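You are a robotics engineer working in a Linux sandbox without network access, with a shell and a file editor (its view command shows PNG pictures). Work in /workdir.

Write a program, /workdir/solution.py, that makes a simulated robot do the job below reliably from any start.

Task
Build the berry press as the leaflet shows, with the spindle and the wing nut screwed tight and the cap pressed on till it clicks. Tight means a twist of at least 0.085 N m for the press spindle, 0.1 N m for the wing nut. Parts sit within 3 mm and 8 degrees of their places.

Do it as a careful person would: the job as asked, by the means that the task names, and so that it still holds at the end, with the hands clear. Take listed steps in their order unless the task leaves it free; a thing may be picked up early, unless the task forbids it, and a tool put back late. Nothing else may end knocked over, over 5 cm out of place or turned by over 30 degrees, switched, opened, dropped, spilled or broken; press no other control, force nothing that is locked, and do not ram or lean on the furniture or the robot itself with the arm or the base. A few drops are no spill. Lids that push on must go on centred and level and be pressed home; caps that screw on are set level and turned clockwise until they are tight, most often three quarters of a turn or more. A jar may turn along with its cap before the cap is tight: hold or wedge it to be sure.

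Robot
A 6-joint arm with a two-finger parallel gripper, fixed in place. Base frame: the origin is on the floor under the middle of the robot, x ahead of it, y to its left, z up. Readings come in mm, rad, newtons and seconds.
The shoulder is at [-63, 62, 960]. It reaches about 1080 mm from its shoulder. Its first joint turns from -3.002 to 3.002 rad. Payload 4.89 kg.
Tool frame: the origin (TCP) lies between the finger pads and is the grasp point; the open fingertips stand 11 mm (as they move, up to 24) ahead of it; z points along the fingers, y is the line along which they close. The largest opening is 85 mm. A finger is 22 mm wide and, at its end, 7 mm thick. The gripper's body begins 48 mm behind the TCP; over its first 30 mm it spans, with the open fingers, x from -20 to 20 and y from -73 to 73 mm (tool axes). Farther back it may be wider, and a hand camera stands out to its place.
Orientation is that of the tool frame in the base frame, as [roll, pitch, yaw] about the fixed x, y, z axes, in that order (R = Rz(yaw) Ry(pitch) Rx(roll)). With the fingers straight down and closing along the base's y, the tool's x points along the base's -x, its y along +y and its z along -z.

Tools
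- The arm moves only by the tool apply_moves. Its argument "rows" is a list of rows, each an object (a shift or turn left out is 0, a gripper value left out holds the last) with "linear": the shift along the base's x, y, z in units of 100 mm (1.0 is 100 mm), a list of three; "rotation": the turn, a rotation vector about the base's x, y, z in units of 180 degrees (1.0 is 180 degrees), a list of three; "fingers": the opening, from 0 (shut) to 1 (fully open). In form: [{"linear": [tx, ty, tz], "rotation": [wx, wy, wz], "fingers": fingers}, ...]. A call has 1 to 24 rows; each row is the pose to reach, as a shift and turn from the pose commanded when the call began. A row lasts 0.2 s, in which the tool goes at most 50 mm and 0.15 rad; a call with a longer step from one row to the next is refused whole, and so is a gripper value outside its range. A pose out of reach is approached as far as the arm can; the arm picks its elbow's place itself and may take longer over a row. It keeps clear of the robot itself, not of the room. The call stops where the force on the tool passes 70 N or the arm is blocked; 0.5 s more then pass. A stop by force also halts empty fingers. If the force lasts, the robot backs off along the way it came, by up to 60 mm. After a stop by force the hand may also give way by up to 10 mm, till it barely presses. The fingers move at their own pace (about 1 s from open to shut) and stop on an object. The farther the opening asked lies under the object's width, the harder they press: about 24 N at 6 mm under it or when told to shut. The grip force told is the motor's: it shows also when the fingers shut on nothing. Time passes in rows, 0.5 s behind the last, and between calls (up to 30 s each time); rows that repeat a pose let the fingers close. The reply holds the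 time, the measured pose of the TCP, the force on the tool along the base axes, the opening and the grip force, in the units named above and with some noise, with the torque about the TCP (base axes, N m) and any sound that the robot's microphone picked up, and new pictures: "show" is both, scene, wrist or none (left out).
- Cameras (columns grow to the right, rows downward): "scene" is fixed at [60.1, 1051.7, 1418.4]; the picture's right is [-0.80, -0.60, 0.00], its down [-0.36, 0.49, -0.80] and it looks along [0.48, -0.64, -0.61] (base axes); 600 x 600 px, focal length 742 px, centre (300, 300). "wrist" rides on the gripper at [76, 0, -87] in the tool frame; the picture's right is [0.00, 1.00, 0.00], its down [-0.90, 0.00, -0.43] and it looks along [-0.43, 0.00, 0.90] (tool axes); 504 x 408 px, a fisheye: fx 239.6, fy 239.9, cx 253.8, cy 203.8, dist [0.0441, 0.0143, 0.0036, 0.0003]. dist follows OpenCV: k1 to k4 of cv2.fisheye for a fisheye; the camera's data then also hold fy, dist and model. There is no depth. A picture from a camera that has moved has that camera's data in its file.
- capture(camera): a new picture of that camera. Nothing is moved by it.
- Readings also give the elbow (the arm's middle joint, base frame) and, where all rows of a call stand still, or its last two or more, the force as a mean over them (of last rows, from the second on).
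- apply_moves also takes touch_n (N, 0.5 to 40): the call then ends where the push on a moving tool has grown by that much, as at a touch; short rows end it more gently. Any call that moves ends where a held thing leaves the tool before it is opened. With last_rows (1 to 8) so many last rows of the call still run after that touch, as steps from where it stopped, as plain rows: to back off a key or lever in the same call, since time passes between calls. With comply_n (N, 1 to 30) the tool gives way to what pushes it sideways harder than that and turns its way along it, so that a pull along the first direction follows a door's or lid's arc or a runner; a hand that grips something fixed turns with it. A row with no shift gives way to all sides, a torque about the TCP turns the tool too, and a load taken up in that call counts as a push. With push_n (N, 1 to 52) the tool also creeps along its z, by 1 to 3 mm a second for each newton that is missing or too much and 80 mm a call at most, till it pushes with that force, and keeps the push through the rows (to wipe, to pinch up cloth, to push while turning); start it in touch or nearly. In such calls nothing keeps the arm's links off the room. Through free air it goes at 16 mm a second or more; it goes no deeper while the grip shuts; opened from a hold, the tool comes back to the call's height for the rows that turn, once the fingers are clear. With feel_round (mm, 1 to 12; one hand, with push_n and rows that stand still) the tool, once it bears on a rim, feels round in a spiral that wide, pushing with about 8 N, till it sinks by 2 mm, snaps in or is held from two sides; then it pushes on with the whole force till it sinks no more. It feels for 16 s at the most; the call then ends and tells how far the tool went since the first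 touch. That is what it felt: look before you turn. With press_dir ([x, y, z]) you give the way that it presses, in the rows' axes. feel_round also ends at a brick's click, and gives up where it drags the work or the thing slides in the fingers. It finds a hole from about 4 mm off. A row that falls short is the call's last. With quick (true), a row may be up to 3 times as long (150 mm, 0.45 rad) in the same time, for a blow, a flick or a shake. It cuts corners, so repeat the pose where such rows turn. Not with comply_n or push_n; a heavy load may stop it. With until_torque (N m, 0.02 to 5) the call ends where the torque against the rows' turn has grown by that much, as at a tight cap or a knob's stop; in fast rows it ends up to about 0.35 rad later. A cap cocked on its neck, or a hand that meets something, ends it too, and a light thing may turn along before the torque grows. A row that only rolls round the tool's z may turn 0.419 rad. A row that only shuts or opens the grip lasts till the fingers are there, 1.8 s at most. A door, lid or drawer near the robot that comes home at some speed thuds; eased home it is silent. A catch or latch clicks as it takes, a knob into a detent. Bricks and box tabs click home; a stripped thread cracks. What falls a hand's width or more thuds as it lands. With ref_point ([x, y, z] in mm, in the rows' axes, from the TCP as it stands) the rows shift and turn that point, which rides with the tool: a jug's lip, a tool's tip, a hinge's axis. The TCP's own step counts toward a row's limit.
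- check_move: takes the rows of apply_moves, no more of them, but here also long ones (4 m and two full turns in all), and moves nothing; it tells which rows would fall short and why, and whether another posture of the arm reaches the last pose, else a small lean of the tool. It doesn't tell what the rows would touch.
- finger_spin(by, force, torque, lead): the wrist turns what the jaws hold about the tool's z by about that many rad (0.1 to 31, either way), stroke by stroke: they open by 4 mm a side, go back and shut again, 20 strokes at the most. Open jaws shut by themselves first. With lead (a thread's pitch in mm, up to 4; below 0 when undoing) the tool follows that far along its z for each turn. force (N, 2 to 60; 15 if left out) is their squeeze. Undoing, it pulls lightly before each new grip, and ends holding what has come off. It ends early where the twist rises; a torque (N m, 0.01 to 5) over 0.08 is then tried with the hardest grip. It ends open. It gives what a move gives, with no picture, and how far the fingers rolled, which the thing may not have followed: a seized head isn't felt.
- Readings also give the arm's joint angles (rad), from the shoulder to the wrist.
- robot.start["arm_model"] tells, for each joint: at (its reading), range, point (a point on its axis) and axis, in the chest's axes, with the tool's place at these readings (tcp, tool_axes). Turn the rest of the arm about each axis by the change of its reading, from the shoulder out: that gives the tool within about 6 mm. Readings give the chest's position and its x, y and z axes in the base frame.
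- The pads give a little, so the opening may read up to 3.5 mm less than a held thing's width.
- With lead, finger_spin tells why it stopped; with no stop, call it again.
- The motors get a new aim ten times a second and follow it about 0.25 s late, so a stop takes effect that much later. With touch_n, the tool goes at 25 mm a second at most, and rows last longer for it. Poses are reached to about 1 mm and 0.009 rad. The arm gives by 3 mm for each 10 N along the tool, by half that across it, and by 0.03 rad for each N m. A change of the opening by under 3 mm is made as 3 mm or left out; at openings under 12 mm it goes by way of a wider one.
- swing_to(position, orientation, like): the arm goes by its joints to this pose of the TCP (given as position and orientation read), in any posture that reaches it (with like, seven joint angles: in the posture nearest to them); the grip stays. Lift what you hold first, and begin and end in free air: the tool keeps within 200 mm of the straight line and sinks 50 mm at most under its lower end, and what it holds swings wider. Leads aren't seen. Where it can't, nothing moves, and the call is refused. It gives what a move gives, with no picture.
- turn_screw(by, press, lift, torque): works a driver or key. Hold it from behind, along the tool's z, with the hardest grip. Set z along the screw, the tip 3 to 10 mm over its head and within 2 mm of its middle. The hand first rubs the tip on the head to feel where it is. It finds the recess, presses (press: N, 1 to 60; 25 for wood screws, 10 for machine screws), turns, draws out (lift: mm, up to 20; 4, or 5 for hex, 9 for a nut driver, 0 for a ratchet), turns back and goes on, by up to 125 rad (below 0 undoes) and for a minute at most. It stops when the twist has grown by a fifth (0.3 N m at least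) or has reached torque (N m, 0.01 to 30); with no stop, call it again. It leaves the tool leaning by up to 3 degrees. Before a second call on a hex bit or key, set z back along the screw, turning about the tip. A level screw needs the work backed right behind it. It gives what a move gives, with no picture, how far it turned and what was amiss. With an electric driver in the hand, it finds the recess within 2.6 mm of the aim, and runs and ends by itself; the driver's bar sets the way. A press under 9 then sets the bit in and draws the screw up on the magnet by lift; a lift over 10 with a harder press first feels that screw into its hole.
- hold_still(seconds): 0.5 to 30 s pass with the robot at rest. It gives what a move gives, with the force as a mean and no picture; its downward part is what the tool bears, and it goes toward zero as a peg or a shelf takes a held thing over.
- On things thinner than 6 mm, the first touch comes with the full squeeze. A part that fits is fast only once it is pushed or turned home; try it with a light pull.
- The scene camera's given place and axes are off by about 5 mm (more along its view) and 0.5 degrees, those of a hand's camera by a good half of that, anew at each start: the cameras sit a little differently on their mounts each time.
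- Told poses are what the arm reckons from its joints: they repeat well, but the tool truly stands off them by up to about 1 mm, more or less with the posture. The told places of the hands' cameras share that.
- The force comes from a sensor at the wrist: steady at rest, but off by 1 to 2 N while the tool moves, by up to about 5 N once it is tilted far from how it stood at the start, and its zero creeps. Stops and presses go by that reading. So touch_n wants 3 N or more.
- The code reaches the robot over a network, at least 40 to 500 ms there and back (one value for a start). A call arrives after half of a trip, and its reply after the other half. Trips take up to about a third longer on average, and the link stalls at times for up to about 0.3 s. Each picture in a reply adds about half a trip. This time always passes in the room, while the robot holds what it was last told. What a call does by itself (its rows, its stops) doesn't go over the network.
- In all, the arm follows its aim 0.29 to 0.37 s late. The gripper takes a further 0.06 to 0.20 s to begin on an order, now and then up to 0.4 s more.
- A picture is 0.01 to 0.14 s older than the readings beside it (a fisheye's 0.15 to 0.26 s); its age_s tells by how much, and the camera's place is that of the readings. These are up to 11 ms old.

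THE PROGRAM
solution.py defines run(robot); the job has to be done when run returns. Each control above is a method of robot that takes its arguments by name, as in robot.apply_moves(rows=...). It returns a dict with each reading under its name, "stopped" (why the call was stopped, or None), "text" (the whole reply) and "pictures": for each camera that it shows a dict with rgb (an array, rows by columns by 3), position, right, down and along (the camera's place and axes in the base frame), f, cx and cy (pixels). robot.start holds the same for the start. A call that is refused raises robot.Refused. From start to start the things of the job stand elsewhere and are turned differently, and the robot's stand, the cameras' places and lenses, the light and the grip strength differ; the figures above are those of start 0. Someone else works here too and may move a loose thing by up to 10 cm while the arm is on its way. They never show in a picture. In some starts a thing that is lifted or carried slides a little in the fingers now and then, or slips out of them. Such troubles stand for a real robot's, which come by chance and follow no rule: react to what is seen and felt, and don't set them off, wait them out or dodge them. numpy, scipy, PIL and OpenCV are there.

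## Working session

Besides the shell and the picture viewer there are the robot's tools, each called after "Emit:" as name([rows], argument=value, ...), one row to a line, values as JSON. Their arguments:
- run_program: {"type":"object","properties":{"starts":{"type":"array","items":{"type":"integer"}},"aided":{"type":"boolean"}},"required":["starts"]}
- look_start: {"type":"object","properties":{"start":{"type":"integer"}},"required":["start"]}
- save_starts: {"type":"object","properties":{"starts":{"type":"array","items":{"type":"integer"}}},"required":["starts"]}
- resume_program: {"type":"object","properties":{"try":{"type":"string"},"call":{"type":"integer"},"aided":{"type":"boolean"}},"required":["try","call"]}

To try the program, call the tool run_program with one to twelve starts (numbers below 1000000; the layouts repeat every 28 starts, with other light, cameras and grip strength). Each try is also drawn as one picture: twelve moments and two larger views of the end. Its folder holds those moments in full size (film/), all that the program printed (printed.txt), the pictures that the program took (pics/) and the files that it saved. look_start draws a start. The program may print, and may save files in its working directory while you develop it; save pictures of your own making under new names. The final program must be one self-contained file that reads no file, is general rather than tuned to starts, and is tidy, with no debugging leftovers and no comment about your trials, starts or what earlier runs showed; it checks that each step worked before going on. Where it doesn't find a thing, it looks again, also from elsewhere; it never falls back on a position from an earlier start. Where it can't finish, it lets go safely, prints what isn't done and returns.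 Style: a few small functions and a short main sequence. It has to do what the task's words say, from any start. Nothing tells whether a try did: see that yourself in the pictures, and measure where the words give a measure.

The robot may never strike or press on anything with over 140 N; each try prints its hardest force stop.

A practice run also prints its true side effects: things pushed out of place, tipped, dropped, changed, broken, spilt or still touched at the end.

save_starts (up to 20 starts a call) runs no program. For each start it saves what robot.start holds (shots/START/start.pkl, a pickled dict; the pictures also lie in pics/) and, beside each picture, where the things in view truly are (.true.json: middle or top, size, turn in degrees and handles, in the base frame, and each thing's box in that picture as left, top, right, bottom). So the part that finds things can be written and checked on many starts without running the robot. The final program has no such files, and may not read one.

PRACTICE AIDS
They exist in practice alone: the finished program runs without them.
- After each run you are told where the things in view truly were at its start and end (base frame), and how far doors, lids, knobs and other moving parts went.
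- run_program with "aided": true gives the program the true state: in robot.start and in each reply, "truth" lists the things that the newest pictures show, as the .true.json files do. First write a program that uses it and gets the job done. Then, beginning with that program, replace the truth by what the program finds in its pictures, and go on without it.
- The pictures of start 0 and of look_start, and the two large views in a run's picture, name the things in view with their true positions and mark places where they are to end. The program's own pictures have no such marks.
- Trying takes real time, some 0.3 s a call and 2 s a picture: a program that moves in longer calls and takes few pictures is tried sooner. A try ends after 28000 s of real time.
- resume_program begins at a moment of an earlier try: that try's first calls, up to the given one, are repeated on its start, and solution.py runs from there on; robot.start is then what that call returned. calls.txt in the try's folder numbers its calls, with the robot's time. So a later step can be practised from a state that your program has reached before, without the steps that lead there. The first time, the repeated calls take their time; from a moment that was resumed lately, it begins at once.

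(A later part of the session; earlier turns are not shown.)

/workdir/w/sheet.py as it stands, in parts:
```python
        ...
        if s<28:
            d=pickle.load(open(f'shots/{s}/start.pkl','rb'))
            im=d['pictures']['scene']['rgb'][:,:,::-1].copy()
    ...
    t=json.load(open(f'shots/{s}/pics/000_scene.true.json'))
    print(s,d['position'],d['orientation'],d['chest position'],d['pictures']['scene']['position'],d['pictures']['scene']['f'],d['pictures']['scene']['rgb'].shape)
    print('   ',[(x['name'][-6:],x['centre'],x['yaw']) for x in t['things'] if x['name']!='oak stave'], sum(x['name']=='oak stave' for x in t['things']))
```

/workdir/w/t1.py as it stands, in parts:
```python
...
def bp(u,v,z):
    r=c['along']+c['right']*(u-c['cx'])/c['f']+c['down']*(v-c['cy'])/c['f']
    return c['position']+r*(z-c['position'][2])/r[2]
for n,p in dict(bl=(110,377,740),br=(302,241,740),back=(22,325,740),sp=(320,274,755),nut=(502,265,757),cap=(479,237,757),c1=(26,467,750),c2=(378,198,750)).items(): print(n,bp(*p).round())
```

View /workdir/w/a.png

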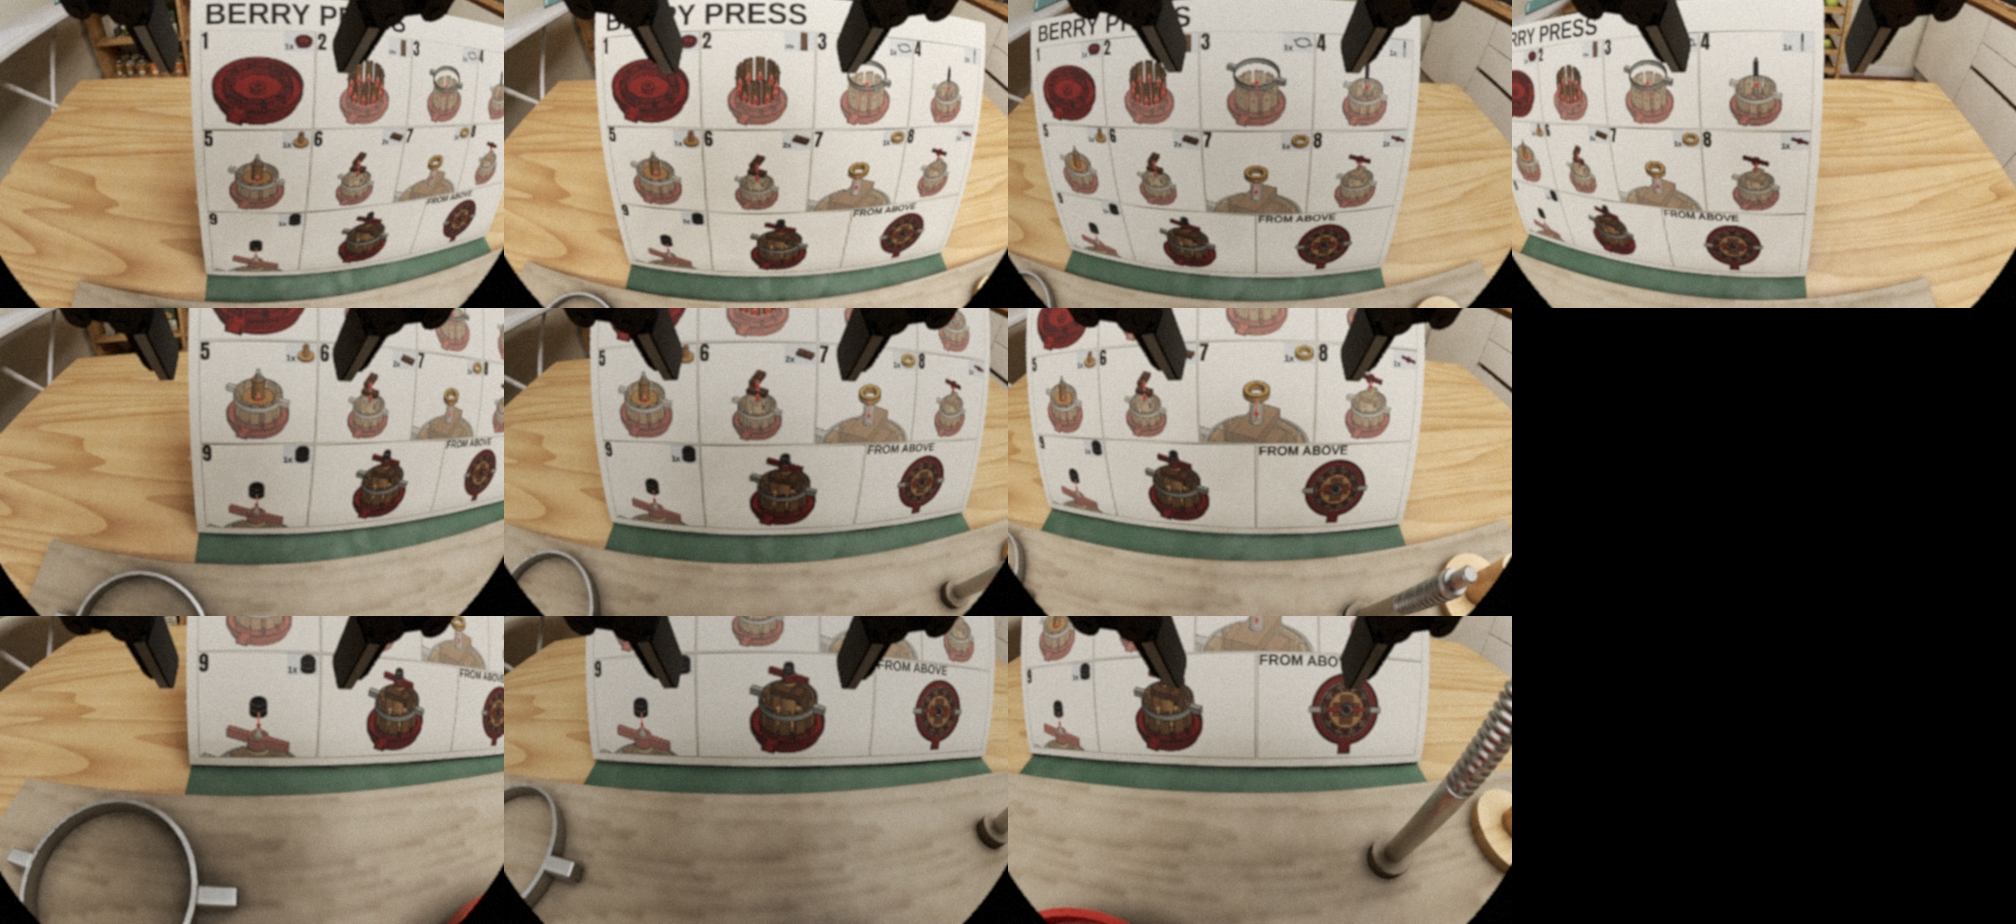

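View /workdir/w/b.png

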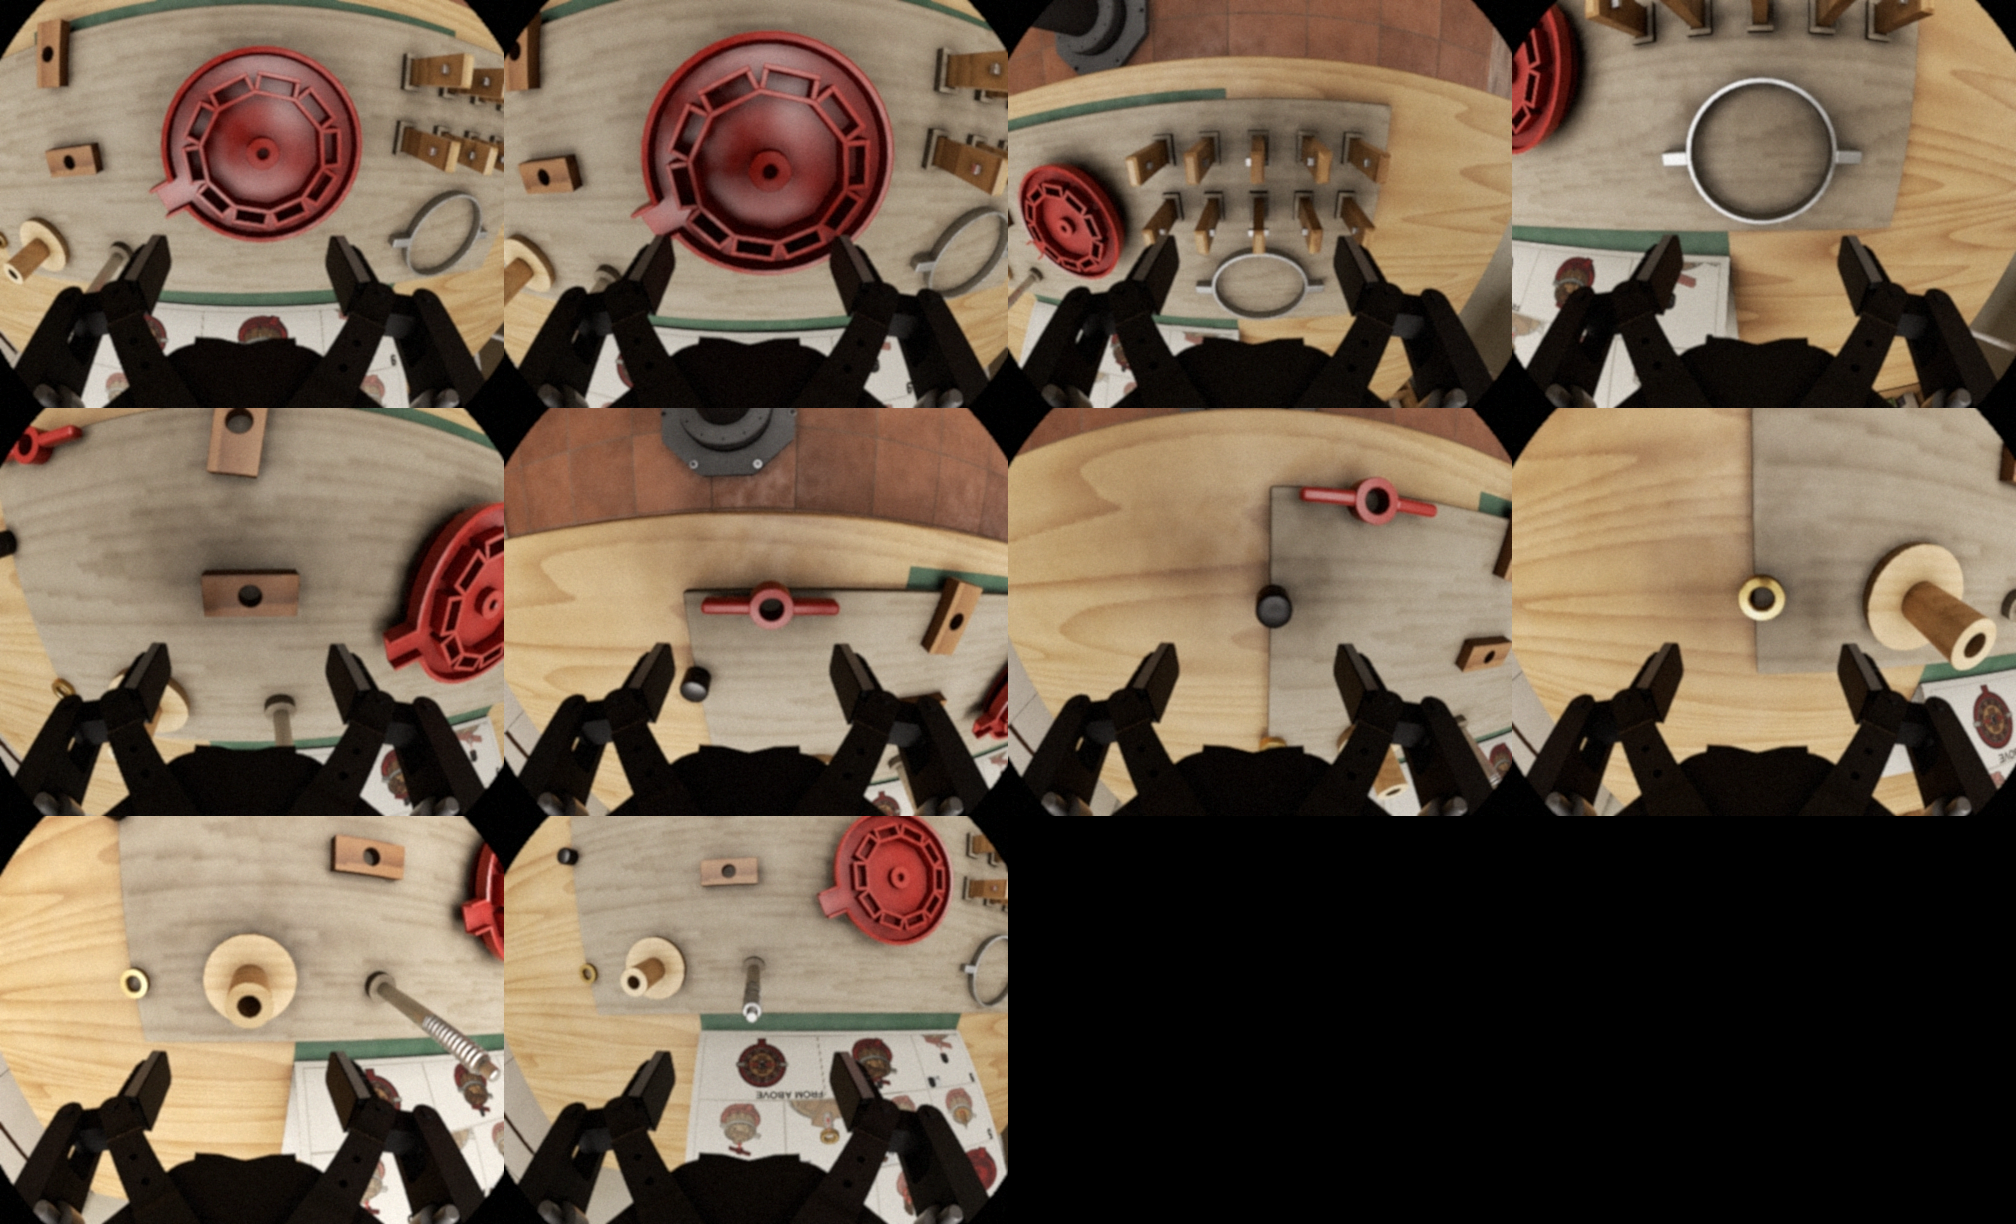

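```bash
cd /workdir; cat > w/t3.py <<'E'
import pickle,numpy as np,cv2
L=dict(pickle.load(open('runs/003_start0/log.pkl','rb')))
def crop(n,u,v,w=60):
    im=L[n]['pictures']['wrist']['rgb'][::-1,::-1,::-1][100:]
    c=im[max(v-w,0):v+w,u-w:u+w].astype(np.float32)
    c=255*(c/255)**0.65
    c=cv2.resize(c,(600,600),interpolation=cv2.INTER_CUBIC)
    c=c+1.0*(c-cv2.GaussianBlur(c,(0,0),7))
    return c.clip(0,255).astype(np.uint8)
cv2.imwrite('w/a.png',np.vstack([np.hstack([crop('leaf165_365',328,180,45),crop('leaf80_470',285,95,50),crop('leaf165_470',255,88,45)]),np.hstack([crop('leaf250_470',255,90,45),crop('leaf165_575',258,92,45),crop('leaf250_260',245,90,45)])]))
E
python3 w/t3.py
```

```text
(no output)
```

View /workdir/w/a.png

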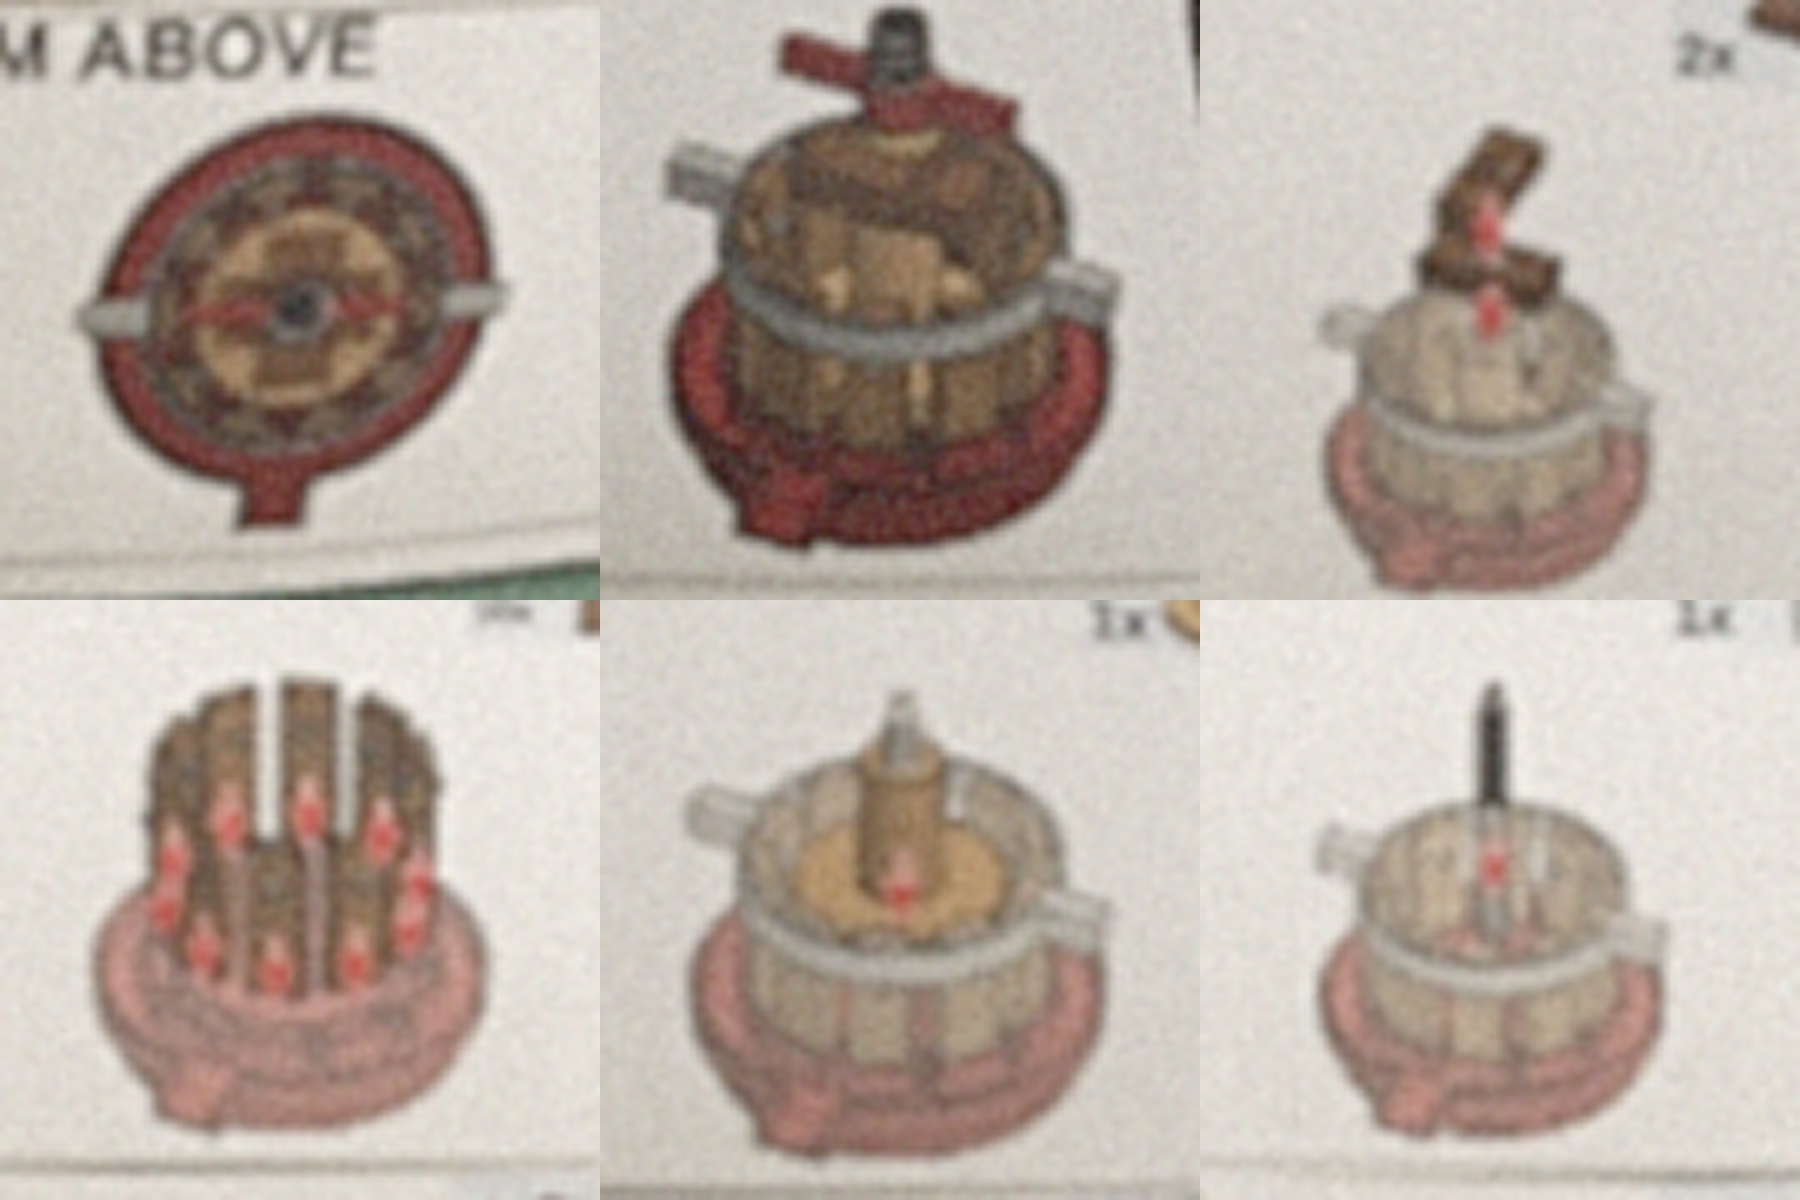

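```bash
cd /workdir; cat > w/t4.py <<'E'
import pickle,numpy as np,cv2
from scipy.spatial.transform import Rotation as Rot
ims=[]
for s in range(28):
    d=pickle.load(open(f'shots/{s}/start.pkl','rb'))
    c=d['pictures']['wrist']
    R=Rot.from_euler('xyz',d['orientation']).as_matrix()
    print(s,c['rgb'].shape,c['f'],c['fy'],c['cx'],c['cy'],c['dist'],(R.T@(c['position']-d['position'])).round(1),(R.T@c['along']).round(3),(R.T@c['right']).round(3), d['joint angles'][6], d['opening'])
    im=c['rgb'][:,:,::-1].copy(); cv2.putText(im,str(s),(5,25),0,1,(0,255,255),2); ims.append(cv2.resize(im,(280,227),interpolation=cv2.INTER_AREA))
cv2.imwrite('w/a.png',np.vstack([np.hstack(ims[i:i+7]) for i in range(0,28,7)]))
E
python3 w/t4.py
```

```text
0 (408, 504, 3) 239.6 239.9 253.8 203.8 [0.0441 0.0143 0.0036 0.0003] [ 76.3   0.4 -86.7] [-0.43   0.001  0.903] [-0.     1.    -0.001] 1.101 85.1
1 (408, 504, 3) 239.6 239.9 253.8 203.8 [0.0441 0.0143 0.0036 0.0003] [ 75.7   0.5 -86.6] [-0.43   0.     0.903] [-0.001  1.    -0.001] 0.958 85.2
2 (408, 504, 3) 239.6 239.9 253.8 203.8 [0.0441 0.0143 0.0036 0.0003] [ 76.9   0.3 -86.5] [-0.429 -0.     0.903] [-0.002  1.    -0.001] 0.087 85.3
3 (408, 504, 3) 239.6 239.9 253.8 203.8 [0.0441 0.0143 0.0036 0.0003] [ 76.2  -0.7 -86.7] [-0.43   0.001  0.903] [ 0.001  1.    -0.001] 0.778 85.1
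4 (408, 504, 3) 239.6 239.9 253.8 203.8 [0.0441 0.0143 0.0036 0.0003] [ 76.    0.3 -86.6] [-0.429  0.     0.903] [0.001 1.    0.   ] 0.316 85.1
5 (408, 504, 3) 239.6 239.9 253.8 203.8 [0.0441 0.0143 0.0036 0.0003] [ 77.1  -0.4 -86.2] [-0.43   0.002  0.903] [ 0.001  1.    -0.001] 0.93 85.0
6 (408, 504, 3) 239.6 239.9 253.8 203.8 [0.0441 0.0143 0.0036 0.0003] [ 75.7  -0.4 -86.3] [-0.432  0.001  0.902] [ 0.001  1.    -0.001] 1.222 85.2
7 (408, 504, 3) 239.6 239.9 253.8 203.8 [0.0441 0.0143 0.0036 0.0003] [ 76.2   0.6 -86.2] [-0.431  0.001  0.902] [ 0.001  1.    -0.001] 0.668 85.2
8 (408, 504, 3) 239.6 239.9 253.8 203.8 [0.0441 0.0143 0.0036 0.0003] [ 75.8   0.3 -86.6] [-0.431 -0.     0.902] [-0.  1.  0.] 0.522 85.2
9 (408, 504, 3) 239.6 239.9 253.8 203.8 [0.0441 0.0143 0.0036 0.0003] [ 76.8   0.3 -86.2] [-0.431  0.002  0.902] [ 0.     1.    -0.002] 0.723 85.2
10 (408, 504, 3) 239.6 239.9 253.8 203.8 [0.0441 0.0143 0.0036 0.0003] [ 76.7  -0.5 -86.6] [-0.432 -0.001  0.902] [0.    1.    0.002] 0.681 85.2
11 (408, 504, 3) 239.6 239.9 253.8 203.8 [0.0441 0.0143 0.0036 0.0003] [ 75.8  -0.4 -86.3] [-0.431  0.     0.902] [-0.001  1.    -0.001] 0.007 85.1
12 (408, 504, 3) 239.6 239.9 253.8 203.8 [0.0441 0.0143 0.0036 0.0003] [ 76.   -0.4 -86.3] [-0.43  -0.     0.903] [-0.  1. -0.] -0.087 85.2
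13 (408, 504, 3) 239.6 239.9 253.8 203.8 [0.0441 0.0143 0.0036 0.0003] [ 76.8   0.1 -86.2] [-0.43   0.001  0.903] [ 0.001  1.    -0.001] 0.572 85.1
14 (408, 504, 3) 239.6 239.9 253.8 203.8 [0.0441 0.0143 0.0036 0.0003] [ 76.5  -0.5 -86.3] [-0.43   0.     0.903] [ 0.  1. -0.] 0.052 85.2
15 (408, 504, 3) 239.6 239.9 253.8 203.8 [0.0441 0.0143 0.0036 0.0003] [ 76.2  -0.7 -86.3] [-0.431 -0.002  0.902] [0.001 1.    0.003] -0.286 85.1
16 (408, 504, 3) 239.6 239.9 253.8 203.8 [0.0441 0.0143 0.0036 0.0003] [ 76.   -0.2 -86.4] [-0.43   0.001  0.903] [0.002 1.    0.   ] 1.239 85.1
17 (408, 504, 3) 239.6 239.9 253.8 203.8 [0.0441 0.0143 0.0036 0.0003] [ 76.5   0.7 -86.4] [-0.43  -0.     0.903] [-0.  1. -0.] -0.25 85.1
18 (408, 504, 3) 239.6 239.9 253.8 203.8 [0.0441 0.0143 0.0036 0.0003] [ 75.8  -0.2 -86.4] [-0.43   0.001  0.903] [ 0.002  1.    -0.   ] 1.33 85.1
19 (408, 504, 3) 239.6 239.9 253.8 203.8 [0.0441 0.0143 0.0036 0.0003] [ 76.1  -0.5 -85.9] [-0.43  -0.001  0.903] [-0.  1.  0.] 0.656 85.0
20 (408, 504, 3) 239.6 239.9 253.8 203.8 [0.0441 0.0143 0.0036 0.0003] [ 76.    0.1 -86.4] [-0.43   0.002  0.903] [ 0.001  1.    -0.001] 0.609 85.2
21 (408, 504, 3) 239.6 239.9 253.8 203.8 [0.0441 0.0143 0.0036 0.0003] [ 76.9  -0.4 -86.4] [-0.431  0.002  0.902] [ 0.001  1.    -0.001] 0.319 85.2
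22 (408, 504, 3) 239.6 239.9 253.8 203.8 [0.0441 0.0143 0.0036 0.0003] [ 76.8   0.5 -86.2] [-0.432  0.001  0.902] [-0.001  1.    -0.001] -0.086 85.2
23 (408, 504, 3) 239.6 239.9 253.8 203.8 [0.0441 0.0143 0.0036 0.0003] [ 75.8  -0.1 -85.9] [-0.431  0.001  0.903] [-0.     1.    -0.001] 0.239 85.3
24 (408, 504, 3) 239.6 239.9 253.8 203.8 [0.0441 0.0143 0.0036 0.0003] [ 76.8  -0.5 -86.3] [-0.43   0.001  0.903] [ 0.001  1.    -0.001] 0.007 85.3
25 (408, 504, 3) 239.6 239.9 253.8 203.8 [0.0441 0.0143 0.0036 0.0003] [ 76.5  -0.4 -86.6] [-0.43   0.     0.903] [-0.  1. -0.] 0.236 85.1
26 (408, 504, 3) 239.6 239.9 253.8 203.8 [0.0441 0.0143 0.0036 0.0003] [ 76.6  -0.3 -86.4] [-0.431 -0.     0.903] [0.    1.    0.001] 0.88 85.2
27 (408, 504, 3) 239.6 239.9 253.8 203.8 [0.0441 0.0143 0.0036 0.0003] [ 76.    0.7 -86.1] [-0.43  -0.001  0.903] [-0.     1.     0.002] 1.044 85.1
```

View /workdir/w/a.png

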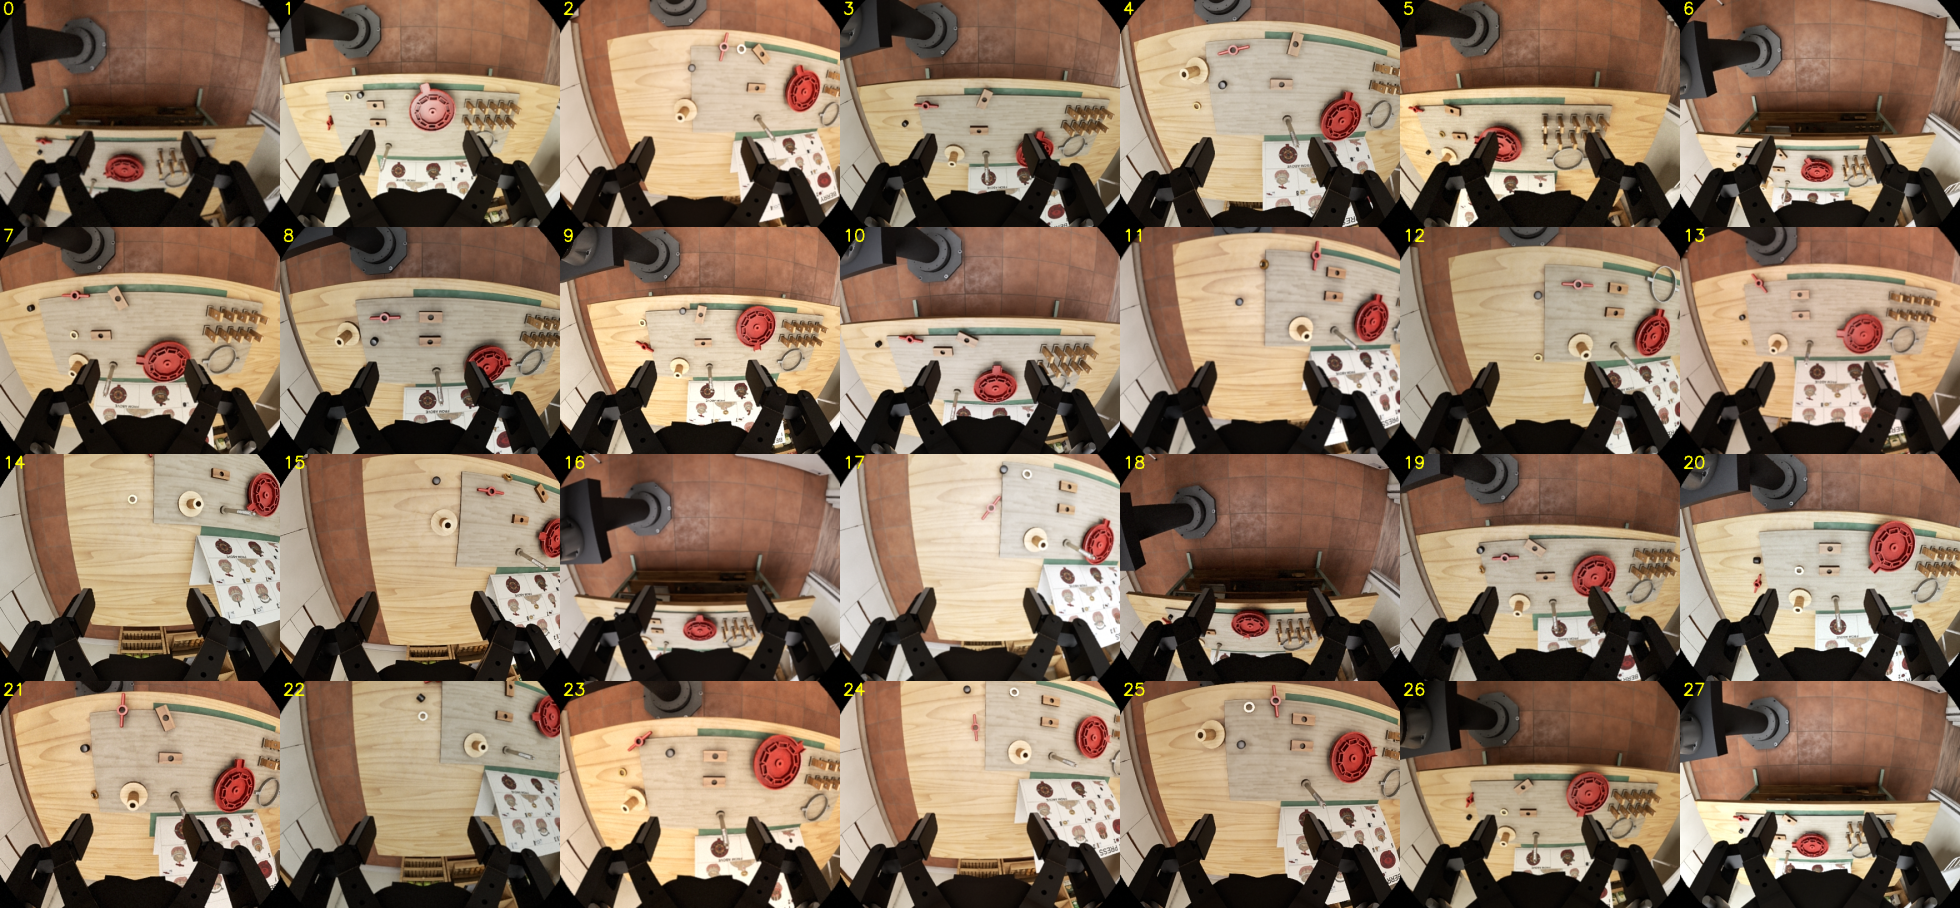

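```bash
cd /workdir; cat > w/dev.py <<'E'
import numpy as np, pickle
from scipy.spatial.transform import Rotation as Rot

DOWN = np.diag([-1.0, 1.0, -1.0])
def Rz(a): return Rot.from_euler('z', a).as_matrix()
def Ry(a): return Rot.from_euler('y', a).as_matrix()
def Rx(a): return Rot.from_euler('x', a).as_matrix()
def j1(p): return np.arctan2(p[1], p[0]) - np.arcsin(80.5 / np.hypot(p[0], p[1]))
class Arm:
    def __init__(s, robot):
        s.r = robot; s.last = robot.start
        s.p = np.array(robot.start['position']); s.R = Rot.from_euler('xyz', robot.start['orientation']).as_matrix()
        s.yaw = 0.0; s.tilt = 0.0
        s.log = []
    def go(s, p, yaw=None, tilt=0.0, fingers=None, step=40, **kw):
        p = np.array(p, float)
        if yaw is None: yaw = s.yaw
        else: yaw = j1(p) + (yaw - j1(p) + np.pi) % (2 * np.pi) - np.pi
        n = max(1, int(np.ceil(max(np.linalg.norm(p - s.p) / step, (abs(yaw - s.yaw) + abs(tilt - s.tilt)) / 0.14))))
        path = [(s.p + (p - s.p) * i / n, Rz(s.yaw + (yaw - s.yaw) * i / n) @ Ry(-(s.tilt + (tilt - s.tilt) * i / n)) @ DOWN) for i in range(1, n + 1)]
        path += [path[-1]] * 2
        for k in range(0, len(path), 20):
            rows = []
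            for q, R in path[k:k + 20]:
                row = dict(linear=list((q - s.p) / 100), rotation=list(Rot.from_matrix(R @ s.R.T).as_rotvec() / np.pi))
                if fingers is not None: row['fingers'] = fingers / 85
                rows.append(row)
            s.last = s.r.apply_moves(rows=rows, **kw)
            s.p, s.R = q, R
            if s.last['stopped']: print('STOP', s.last['text']); break
        s.yaw, s.tilt = yaw, tilt
        return s.last
    def shot(s, name, cam='wrist'):
        r = s.r.capture(camera=cam)
        s.log.append((name, dict(s.last, pictures=r['pictures'], cmd=(s.p.copy(), s.R.copy()))))
        return r
    def save(s): pickle.dump(s.log, open('log.pkl', 'wb'))
def scene_xy(robot, u, v, z):
    c = robot.start['pictures']['scene']
    r = c['along'] + c['right'] * (u - c['cx']) / c['f'] + c['down'] * (v - c['cy']) / c['f']
    return (c['position'] + r * (z - c['position'][2]) / r[2])[:2]
E
cat w/dev.py > solution.py; cat >> solution.py <<'E'
def run(robot):
    a = Arm(robot)
    things = dict(pan=(414, 549, 789, 40), st=(425, 850, 820, 28), hoop=(595, 760, 764, 70), blk=(500, 355, 764, 28), wash=(500, 265, 758, 24),
                  cap=(*scene_xy(robot, 360, 483, 760), 770, 24), nut=(*scene_xy(robot, 418, 507, 750), 756, 24), plate=(605, 260, 816, 40), sp=(597, 380, 905, 28))
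    for name, (x, y, z, h) in things.items():
        a.go([a.p[0], a.p[1], 980]); a.go([x, y, 980], j1((x, y)) - 2.7)
        for k, yaw in enumerate(j1((x, y)) + np.array([-2.7, -1.4, 0, 1.4, 2.7])):
            if name in ('blk', 'wash', 'plate', 'hoop') and k in (0, 4): continue
            if name in ('blk', 'wash', 'plate'): a.go([a.p[0], a.p[1], 950]); a.go([x, y, 950], yaw)
            a.go([x, y, z + h], yaw); a.shot(f'{name}{k}')
    # side views
    for name, p, yaw, tilt in [('spside', (560, 380, 935), 0, 0.5), ('spside2', (520, 380, 890), 0, 0.5), ('stside', (425, 870, 860), -np.pi/2, 0.6),('stside2', (405, 850, 865), 0, 0.6),
                               ('panside', (400, 549, 840), 0, 0.6), ('hoopside', (595, 830, 815), -np.pi/2, 0.6), ('capside', (things['cap'][0] - 10, things['cap'][1], 800), 0, 0.6), ('nutside', (things['nut'][0], things['nut'][1] - 10, 795), np.pi/2, 0.6)]:
        a.go([a.p[0], a.p[1], 990], tilt=a.tilt); a.go([p[0], p[1], 990], yaw, tilt); a.go(p, yaw, tilt); a.shot(name)
    a.go([a.p[0], a.p[1], 990], tilt=a.tilt); a.go([450, 500, 990], 0)
    for f in (85, 60, 40, 28, 20, 10, 0):
        a.go(a.p, fingers=f); a.go(a.p, fingers=f); a.shot(f'f{f}'); print(f, a.last['opening'], a.last['grip_force'])
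    a.shot('scene', 'scene')
    for d in ([0,0,0],[0,0,0],[0.5,0,0],[0.5,0,0],[0.5,0,0],[-0.5,0,0],[-0.5,0,0],[0,0.3,0],[0,0.3,0],[0,-0.3,0],[0,-0.3,0],[0,0,-1],[0,0,-1],[0,0,1],[0,0,-20],[0,0,20]):
        r = a.go(a.p + d); print(d, np.round(np.array(r['position']) - a.p, 2), r['orientation'], r['wrist_force'], r['mean force'], r['torque'])
    print(r.keys())
    a.save()
E
```

```text
(no output)
```

Emit:
run_program(starts=[18], aided=true)

```text
start 18: the program ran to its end; ended at 362 s after 193 calls; force stops 0; side effects: none; picture: runs/004_start18/film.png
truly, at the start (base frame, mm): iron press pan middle [424.0, 551.0, 769.0], turned 76.0 degrees; oak stave middle [425.0, 850.0, 785.0], turned 0.0 degrees; oak stave middle [425.0, 805.0, 785.0], turned 0.0 degrees; oak stave middle [425.0, 760.0, 785.0], turned 0.0 degrees; oak stave middle [425.0, 715.0, 785.0], turned 0.0 degrees; oak stave middle [425.0, 670.0, 785.0], turned 0.0 degrees; oak stave middle [485.0, 850.0, 785.0], turned 0.0 degrees; oak stave middle [485.0, 805.0, 785.0], turned 0.0 degrees; oak stave middle [485.0, 760.0, 785.0], turned 0.0 degrees; oak stave middle [485.0, 715.0, 785.0], turned 0.0 degrees; oak stave middle [485.0, 670.0, 785.0], turned 0.0 degrees; steel hoop middle [595.0, 760.0, 757.0], turned -90.0 degrees; pressing plate middle [605.0, 260.0, 783.0], turned -90.0 degrees; pressing block middle [500.0, 355.0, 757.0], turned -90.0 degrees; pressing block middle [395.0, 367.0, 757.0], turned 152.0 degrees; thrust washer middle [500.0, 265.0, 754.0], turned -90.0 degrees
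truly, at the end (base frame, mm): iron press pan middle [424.0, 551.0, 769.0], turned 76.0 degrees; oak stave middle [425.0, 850.0, 785.0], turned 0.0 degrees; oak stave middle [425.0, 805.0, 785.0], turned 0.0 degrees; oak stave middle [425.0, 760.0, 785.0], turned 0.0 degrees; oak stave middle [425.0, 715.0, 785.0], turned 0.0 degrees; oak stave middle [425.0, 670.0, 785.0], turned 0.0 degrees; oak stave middle [485.0, 850.0, 785.0], turned 0.0 degrees; oak stave middle [485.0, 805.0, 785.0], turned 0.0 degrees; oak stave middle [485.0, 760.0, 785.0], turned 0.0 degrees; oak stave middle [485.0, 715.0, 785.0], turned 0.0 degrees; oak stave middle [485.0, 670.0, 785.0], turned 0.0 degrees; steel hoop middle [595.0, 760.0, 757.0], turned -90.0 degrees; pressing plate middle [605.0, 260.0, 783.0], turned -90.0 degrees; pressing block middle [500.0, 355.0, 757.0], turned -90.0 degrees; pressing block middle [395.0, 367.0, 757.0], turned 152.0 degrees; thrust washer middle [500.0, 265.0, 754.0], turned -90.0 degrees
85 85.1 0.1
60 60.5 0.0
40 40.5 0.1
28 28.3 0.1
20 20.5 0.0
10 10.3 0.1
0 0.0 23.1
[0, 0, 0] [ -13.9 -180.4   79.5] [2.86, 0.073, -2.55] [-0.6, -0.2, -0.9] [-0.56, -0.17, -1.05] [0.07, -0.08, -0.03]
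[0, 0, 0] [ -13.9 -180.4   79.5] [2.86, 0.073, -2.55] [-0.5, -0.1, -1.1] [-0.53, -0.17, -1.04] [0.06, -0.08, -0.02]
[0.5, 0, 0] [ -13.7 -180.5   79.4] [2.86, 0.073, -2.55] [-0.7, -0.2, -1.1] [-0.64, -0.32, -1.01] [0.07, -0.08, -0.02]
[0.5, 0, 0] [ -14.2 -180.5   79.4] [2.86, 0.073, -2.55] [-0.8, -0.4, -1.0] [-0.69, -0.35, -0.99] [0.08, -0.1, -0.01]
[0.5, 0, 0] [ -13.6 -180.6   79.2] [2.86, 0.073, -2.55] [-0.8, 0.2, -0.8] [-0.72, 0.02, -0.89] [0.0, -0.12, -0.01]
[-0.5, 0, 0] [ -13.1 -180.6   79.2] [2.86, 0.073, -2.55] [-0.8, 0.1, -1.0] [-0.7, 0.08, -0.86] [0.02, -0.11, -0.02]
[-0.5, 0, 0] [ -13.4 -180.7   79.4] [2.86, 0.073, -2.55] [-0.5, 0.1, -1.1] [-0.42, 0.18, -1.14] [0.02, -0.07, -0.01]
[0, 0.3, 0] [ -13.4 -181.    79.4] [2.86, 0.073, -2.55] [-0.4, 0.2, -1.2] [-0.4, 0.12, -1.13] [0.0, -0.05, -0.01]
[0, 0.3, 0] [ -13.3 -180.2   79.1] [2.86, 0.073, -2.55] [-0.5, -0.1, -1.2] [-0.49, -0.04, -1.29] [0.05, -0.07, -0.01]
[0, -0.3, 0] [ -13.3 -179.9   79.1] [2.86, 0.073, -2.55] [-0.4, 0.0, -1.3] [-0.51, -0.03, -1.31] [0.04, -0.06, -0.01]
[0, -0.3, 0] [ -13.6 -180.6   79.3] [2.86, 0.073, -2.55] [-0.9, -0.2, -0.8] [-0.7, -0.11, -0.95] [0.06, -0.13, -0.02]
[0, 0, -1] [ -13.4 -180.5   79.1] [2.86, 0.073, -2.55] [-0.5, -0.3, -0.8] [-0.57, -0.17, -0.8] [0.05, -0.08, -0.01]
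[0, 0, -1] [ -13.6 -180.7   79.3] [2.86, 0.073, -2.55] [-0.7, -0.1, -0.7] [-0.47, -0.09, -0.68] [0.04, -0.1, 0.0]
[0, 0, 1] [ -13.6 -180.6   79.6] [2.86, 0.073, -2.55] [-0.4, 0.0, -0.8] [-0.33, 0.07, -0.9] [0.03, -0.08, 0.0]
[0, 0, -20] [ -13.2 -180.6   80. ] [2.86, 0.073, -2.55] [-0.7, 0.1, -0.2] [-0.53, 0.17, -0.54] [-0.01, -0.1, -0.03]
[0, 0, 20] [ -13.4 -180.4   79.1] [2.86, 0.073, -2.55] [-0.3, 0.3, -1.3] [-0.5, 0.09, -1.1] [0.01, -0.03, -0.02]
dict_keys(['stopped', 'text', 'time', 'position', 'orientation', 'wrist_force', 'mean force', 'torque', 'opening', 'grip_force', 'joint angles', 'elbow', "joints allow a turn about the tool's z of", 'chest position', 'chest axes', 'truth', 'pictures'])
```

```bash
cd /workdir; cat > w/t5.py <<'E'
import pickle,numpy as np,cv2,sys
from scipy.spatial.transform import Rotation as Rot
L=pickle.load(open('runs/004_start18/log.pkl','rb'))
for n,d in L[:42]:
    c=list(d['pictures'].values())[0]
    R=Rot.from_euler('xyz',d['orientation']).as_matrix()
    print(n,(np.array(d['position'])-d['cmd'][0]).round(1),(Rot.from_matrix(R@d['cmd'][1].T).as_rotvec()*1000).round(0),(R.T@(c['position']-d['position'])).round(1),(R.T@c['along']).round(3), d['joint angles'], d['stopped'])
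E
python3 w/t5.py
```

```text
pan0 [0.5 0.1 0.4] [-1. -2.  2.] [ 76.    0.2 -86.4] [-0.429  0.     0.903] [0.792, 0.579, 0.0, 1.663, 2.244, 1.573, 2.683] None
pan1 [0.3 0.2 0.6] [ 3. -2. -4.] [ 76.   -0.1 -86.5] [-0.429  0.     0.903] [0.791, 0.579, 0.0, 1.665, 2.246, 1.569, 1.388] None
pan2 [0.3 0.4 0. ] [ 2. -2.  2.] [ 76.5  -0.2 -86. ] [-0.431 -0.     0.902] [0.792, 0.579, 0.0, 1.665, 2.25, 1.571, -0.017] None
pan3 [0.3 0.1 0.4] [ 2. -6.  2.] [ 76.8   0.2 -86. ] [-0.432 -0.     0.902] [0.792, 0.579, 0.0, 1.667, 2.251, 1.573, -1.417] None
pan4 [0.2 0.4 0.5] [ 6.  0. -3.] [ 76.4   0.3 -86.2] [-0.431  0.     0.902] [0.791, 0.579, 0.0, 1.667, 2.248, 1.567, -2.714] None
st0 [ -2.  -43.4  -0.6] [  1.  -4. 725.] [ 75.6   0.1 -86.5] [-0.43   0.     0.903] [0.997, 1.133, 0.0, 0.569, 1.703, 1.573, 1.95] None
st1 [ -1.9 -43.1  -0.3] [  6.  -0. 723.] [ 76.1  -0.5 -86.6] [-0.43  -0.     0.903] [0.995, 1.133, 0.0, 0.565, 1.702, 1.567, 0.649] None
st2 [ -2.  -43.3  -0.4] [ -2.  -0. 723.] [ 76.9  -0.3 -86.4] [-0.431  0.001  0.902] [0.997, 1.138, 0.0, 0.557, 1.693, 1.573, -0.75] None
st3 [ -2.  -43.5  -0.5] [ -2.  -0. 724.] [ 76.5   0.4 -86.5] [-0.43   0.     0.903] [0.997, 1.136, 0.0, 0.559, 1.695, 1.573, -2.15] None
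st4 [ -3.  -42.8  -0.5] [ -3.  -2. 335.] [ 76.3   0.6 -86.3] [-0.43  -0.     0.903] [0.998, 1.138, 0.0, 0.559, 1.695, 1.574, -3.061] None
hoop1 [-26.9 -32.7  -1.2] [  16.    3. 1083.] [ 76.   -0.3 -86.7] [-0.43   0.     0.903] [0.805, 1.154, 0.0, 0.562, 1.717, 1.555, 0.298] None
hoop2 [-26.6 -32.7  -1.2] [1.000e+00 1.200e+01 1.083e+03] [ 76.8  -0.1 -86.5] [-0.431  0.001  0.902] [0.808, 1.168, 0.0, 0.532, 1.689, 1.566, -1.098] None
hoop3 [-26.6 -32.9  -1.2] [ -13.    5. 1078.] [ 76.9   0.2 -86.3] [-0.431 -0.001  0.903] [0.812, 1.168, 0.0, 0.532, 1.693, 1.581, -2.489] None
blk1 [-27.1 -33.4  -9.5] [1.200e+01 1.000e+00 1.078e+03] [ 76.6  -0.4 -86.3] [-0.43   0.002  0.903] [0.398, 0.436, 0.0, 2.091, 2.525, 1.559, 0.234] None
blk2 [-27.4 -33.6  -9.5] [  -0.    8. 1082.] [ 76.7  -0.2 -86.5] [-0.431  0.001  0.902] [0.403, 0.438, 0.0, 2.086, 2.515, 1.571, -1.164] None
blk3 [-27.3 -33.6  -9.2] [ -10.    3. 1082.] [ 76.8   0.6 -86.4] [-0.431 -0.001  0.902] [0.407, 0.438, 0.0, 2.087, 2.524, 1.58, -2.559] None
wash1 [-27.7 -33.9  -9.2] [  14.   -2. 1082.] [ 76.   -0.5 -86.4] [-0.43   0.001  0.903] [0.216, 0.379, 0.0, 2.239, 2.616, 1.557, 0.188] None
wash2 [-27.2 -33.9  -9. ] [   4.    8. 1083.] [ 76.6  -0.2 -86.3] [-0.431  0.001  0.902] [0.223, 0.382, 0.0, 2.232, 2.606, 1.569, -1.204] None
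wash3 [-27.2 -34.1  -8.9] [ -10.    0. 1079.] [ 76.7   0.1 -86.5] [-0.431  0.001  0.902] [0.229, 0.38, 0.0, 2.238, 2.62, 1.581, -2.597] None
cap0 [-28.  -33.7  -9.1] [  -0.  -14. 1079.] [ 75.9   0.3 -86.4] [-0.429 -0.001  0.904] [0.007, 0.155, 0.0, 2.543, 2.709, 1.564, 1.421] None
cap1 [-27.  -33.8  -9.2] [  14.   -3. 1081.] [ 76.1  -0.3 -86.3] [-0.431  0.001  0.903] [0.002, 0.157, 0.0, 2.532, 2.684, 1.557, 0.113] None
cap2 [-27.  -33.5  -9.2] [   7.    9. 1084.] [ 76.9   0.  -86.4] [-0.431  0.001  0.902] [0.01, 0.159, 0.0, 2.524, 2.674, 1.569, -1.279] None
cap3 [-27.5 -33.6  -9.3] [  -7.    4. 1082.] [ 76.6   0.1 -86.6] [-0.43   0.     0.903] [0.017, 0.159, 0.0, 2.531, 2.691, 1.58, -2.672] None
cap4 [-27.3 -32.5  -9.2] [ -9.  -3. 177.] [ 76.7   0.7 -86.5] [-0.431 -0.002  0.903] [0.021, 0.161, 0.0, 2.531, 2.695, 1.58, -3.063] None
nut0 [-27.4 -32.5  -9.5] [ -2. -12. 176.] [ 76.3   0.4 -86.4] [-0.431  0.     0.902] [-0.101, 0.286, 0.0, 2.426, 2.724, 1.571, 2.328] None
nut1 [-27.2 -32.6  -9.4] [ 12.  -7. 178.] [ 75.8  -0.2 -86.4] [-0.43   0.001  0.903] [-0.11, 0.284, 0.0, 2.424, 2.714, 1.559, 1.018] None
nut2 [-27.3 -32.6  -9.5] [ 12.  11. 173.] [ 76.6  -0.7 -86.6] [-0.431  0.001  0.902] [-0.108, 0.286, 0.0, 2.412, 2.684, 1.562, -0.375] None
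nut3 [-27.4 -32.4  -9.4] [ -7.  16. 175.] [ 77.   -0.2 -86.5] [-0.431  0.001  0.903] [-0.094, 0.288, 0.0, 2.405, 2.679, 1.581, -1.765] None
nut4 [-27.  -32.7  -8.8] [-13.  -6. 173.] [ 76.7   0.4 -86.3] [-0.431 -0.     0.902] [-0.094, 0.286, 0.0, 2.419, 2.712, 1.583, -3.061] None
plate1 [-26.8 -32.3  -9.3] [ 11.  -5. 176.] [ 75.8   0.  -86.5] [-0.429  0.001  0.903] [0.169, 0.386, 0.0, 1.932, 2.323, 1.559, 1.112] None
plate2 [-27.  -32.2  -8.7] [ 10.  11. 177.] [ 76.5  -0.4 -86.3] [-0.43   0.001  0.903] [0.171, 0.389, 0.0, 1.918, 2.297, 1.56, -0.29] None
plate3 [-27.7 -32.2  -8.9] [-10.  14. 177.] [ 76.9  -0.1 -86.3] [-0.432 -0.     0.902] [0.18, 0.391, 0.0, 1.913, 2.29, 1.58, -1.681] None
sp0 [-27.  -32.5  -9.1] [ -3. -13. 176.] [ 75.9   0.5 -86.5] [-0.429 -0.     0.903] [0.382, 0.379, 0.0, 1.698, 2.089, 1.576, 2.452] None
sp1 [-27.  -32.4  -9. ] [ 14.  -7. 174.] [ 75.7  -0.  -86.6] [-0.43  -0.     0.903] [0.375, 0.377, 0.0, 1.7, 2.086, 1.56, 1.148] None
sp2 [-27.  -32.5  -9. ] [ 11.  12. 174.] [ 76.5  -0.5 -86.4] [-0.43   0.001  0.903] [0.374, 0.384, 0.0, 1.684, 2.059, 1.557, -0.253] None
sp3 [-27.1 -32.4  -9. ] [ -7.   9. 174.] [ 76.9  -0.2 -86.4] [-0.431  0.     0.902] [0.38, 0.387, 0.0, 1.679, 2.056, 1.574, -1.644] None
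sp4 [-27.4 -32.6  -9.3] [-12.  -3. 172.] [ 76.7   0.4 -86.4] [-0.431 -0.     0.902] [0.384, 0.384, 0.0, 1.688, 2.07, 1.583, -2.939] None
spside [-26.8 -32.1  -9.4] [-76.   6. 156.] [ 76.4  -0.6 -86.5] [-0.43   0.002  0.903] [0.496, 0.262, 0.0, 2.086, 2.793, 1.791, 0.269] None
spside2 [-27.5 -32.9  -9. ] [-76.   6. 156.] [ 76.4  -0.7 -86.4] [-0.43   0.002  0.903] [0.538, 0.298, 0.0, 2.203, 2.937, 1.808, 0.307] None
stside [  -2.2 -164.8   -9.2] [ 18.  93. 570.] [ 76.2   0.1 -86.2] [-0.429  0.002  0.903] [1.059, 1.133, 0.0, 0.569, 1.351, 2.021, 2.114] None
stside2 [  -2.4 -164.    -9.3] [-96.  13. 566.] [ 76.2  -0.7 -86.6] [-0.429  0.003  0.903] [1.028, 0.721, 0.0, 1.595, 2.801, 1.876, 0.358] None
panside [  -2.2 -164.5   -9.6] [-95.  14. 567.] [ 76.2  -0.6 -86.3] [-0.431  0.002  0.903] [0.639, 0.391, 0.0, 2.421, 3.368, 1.681, 0.012] None
```

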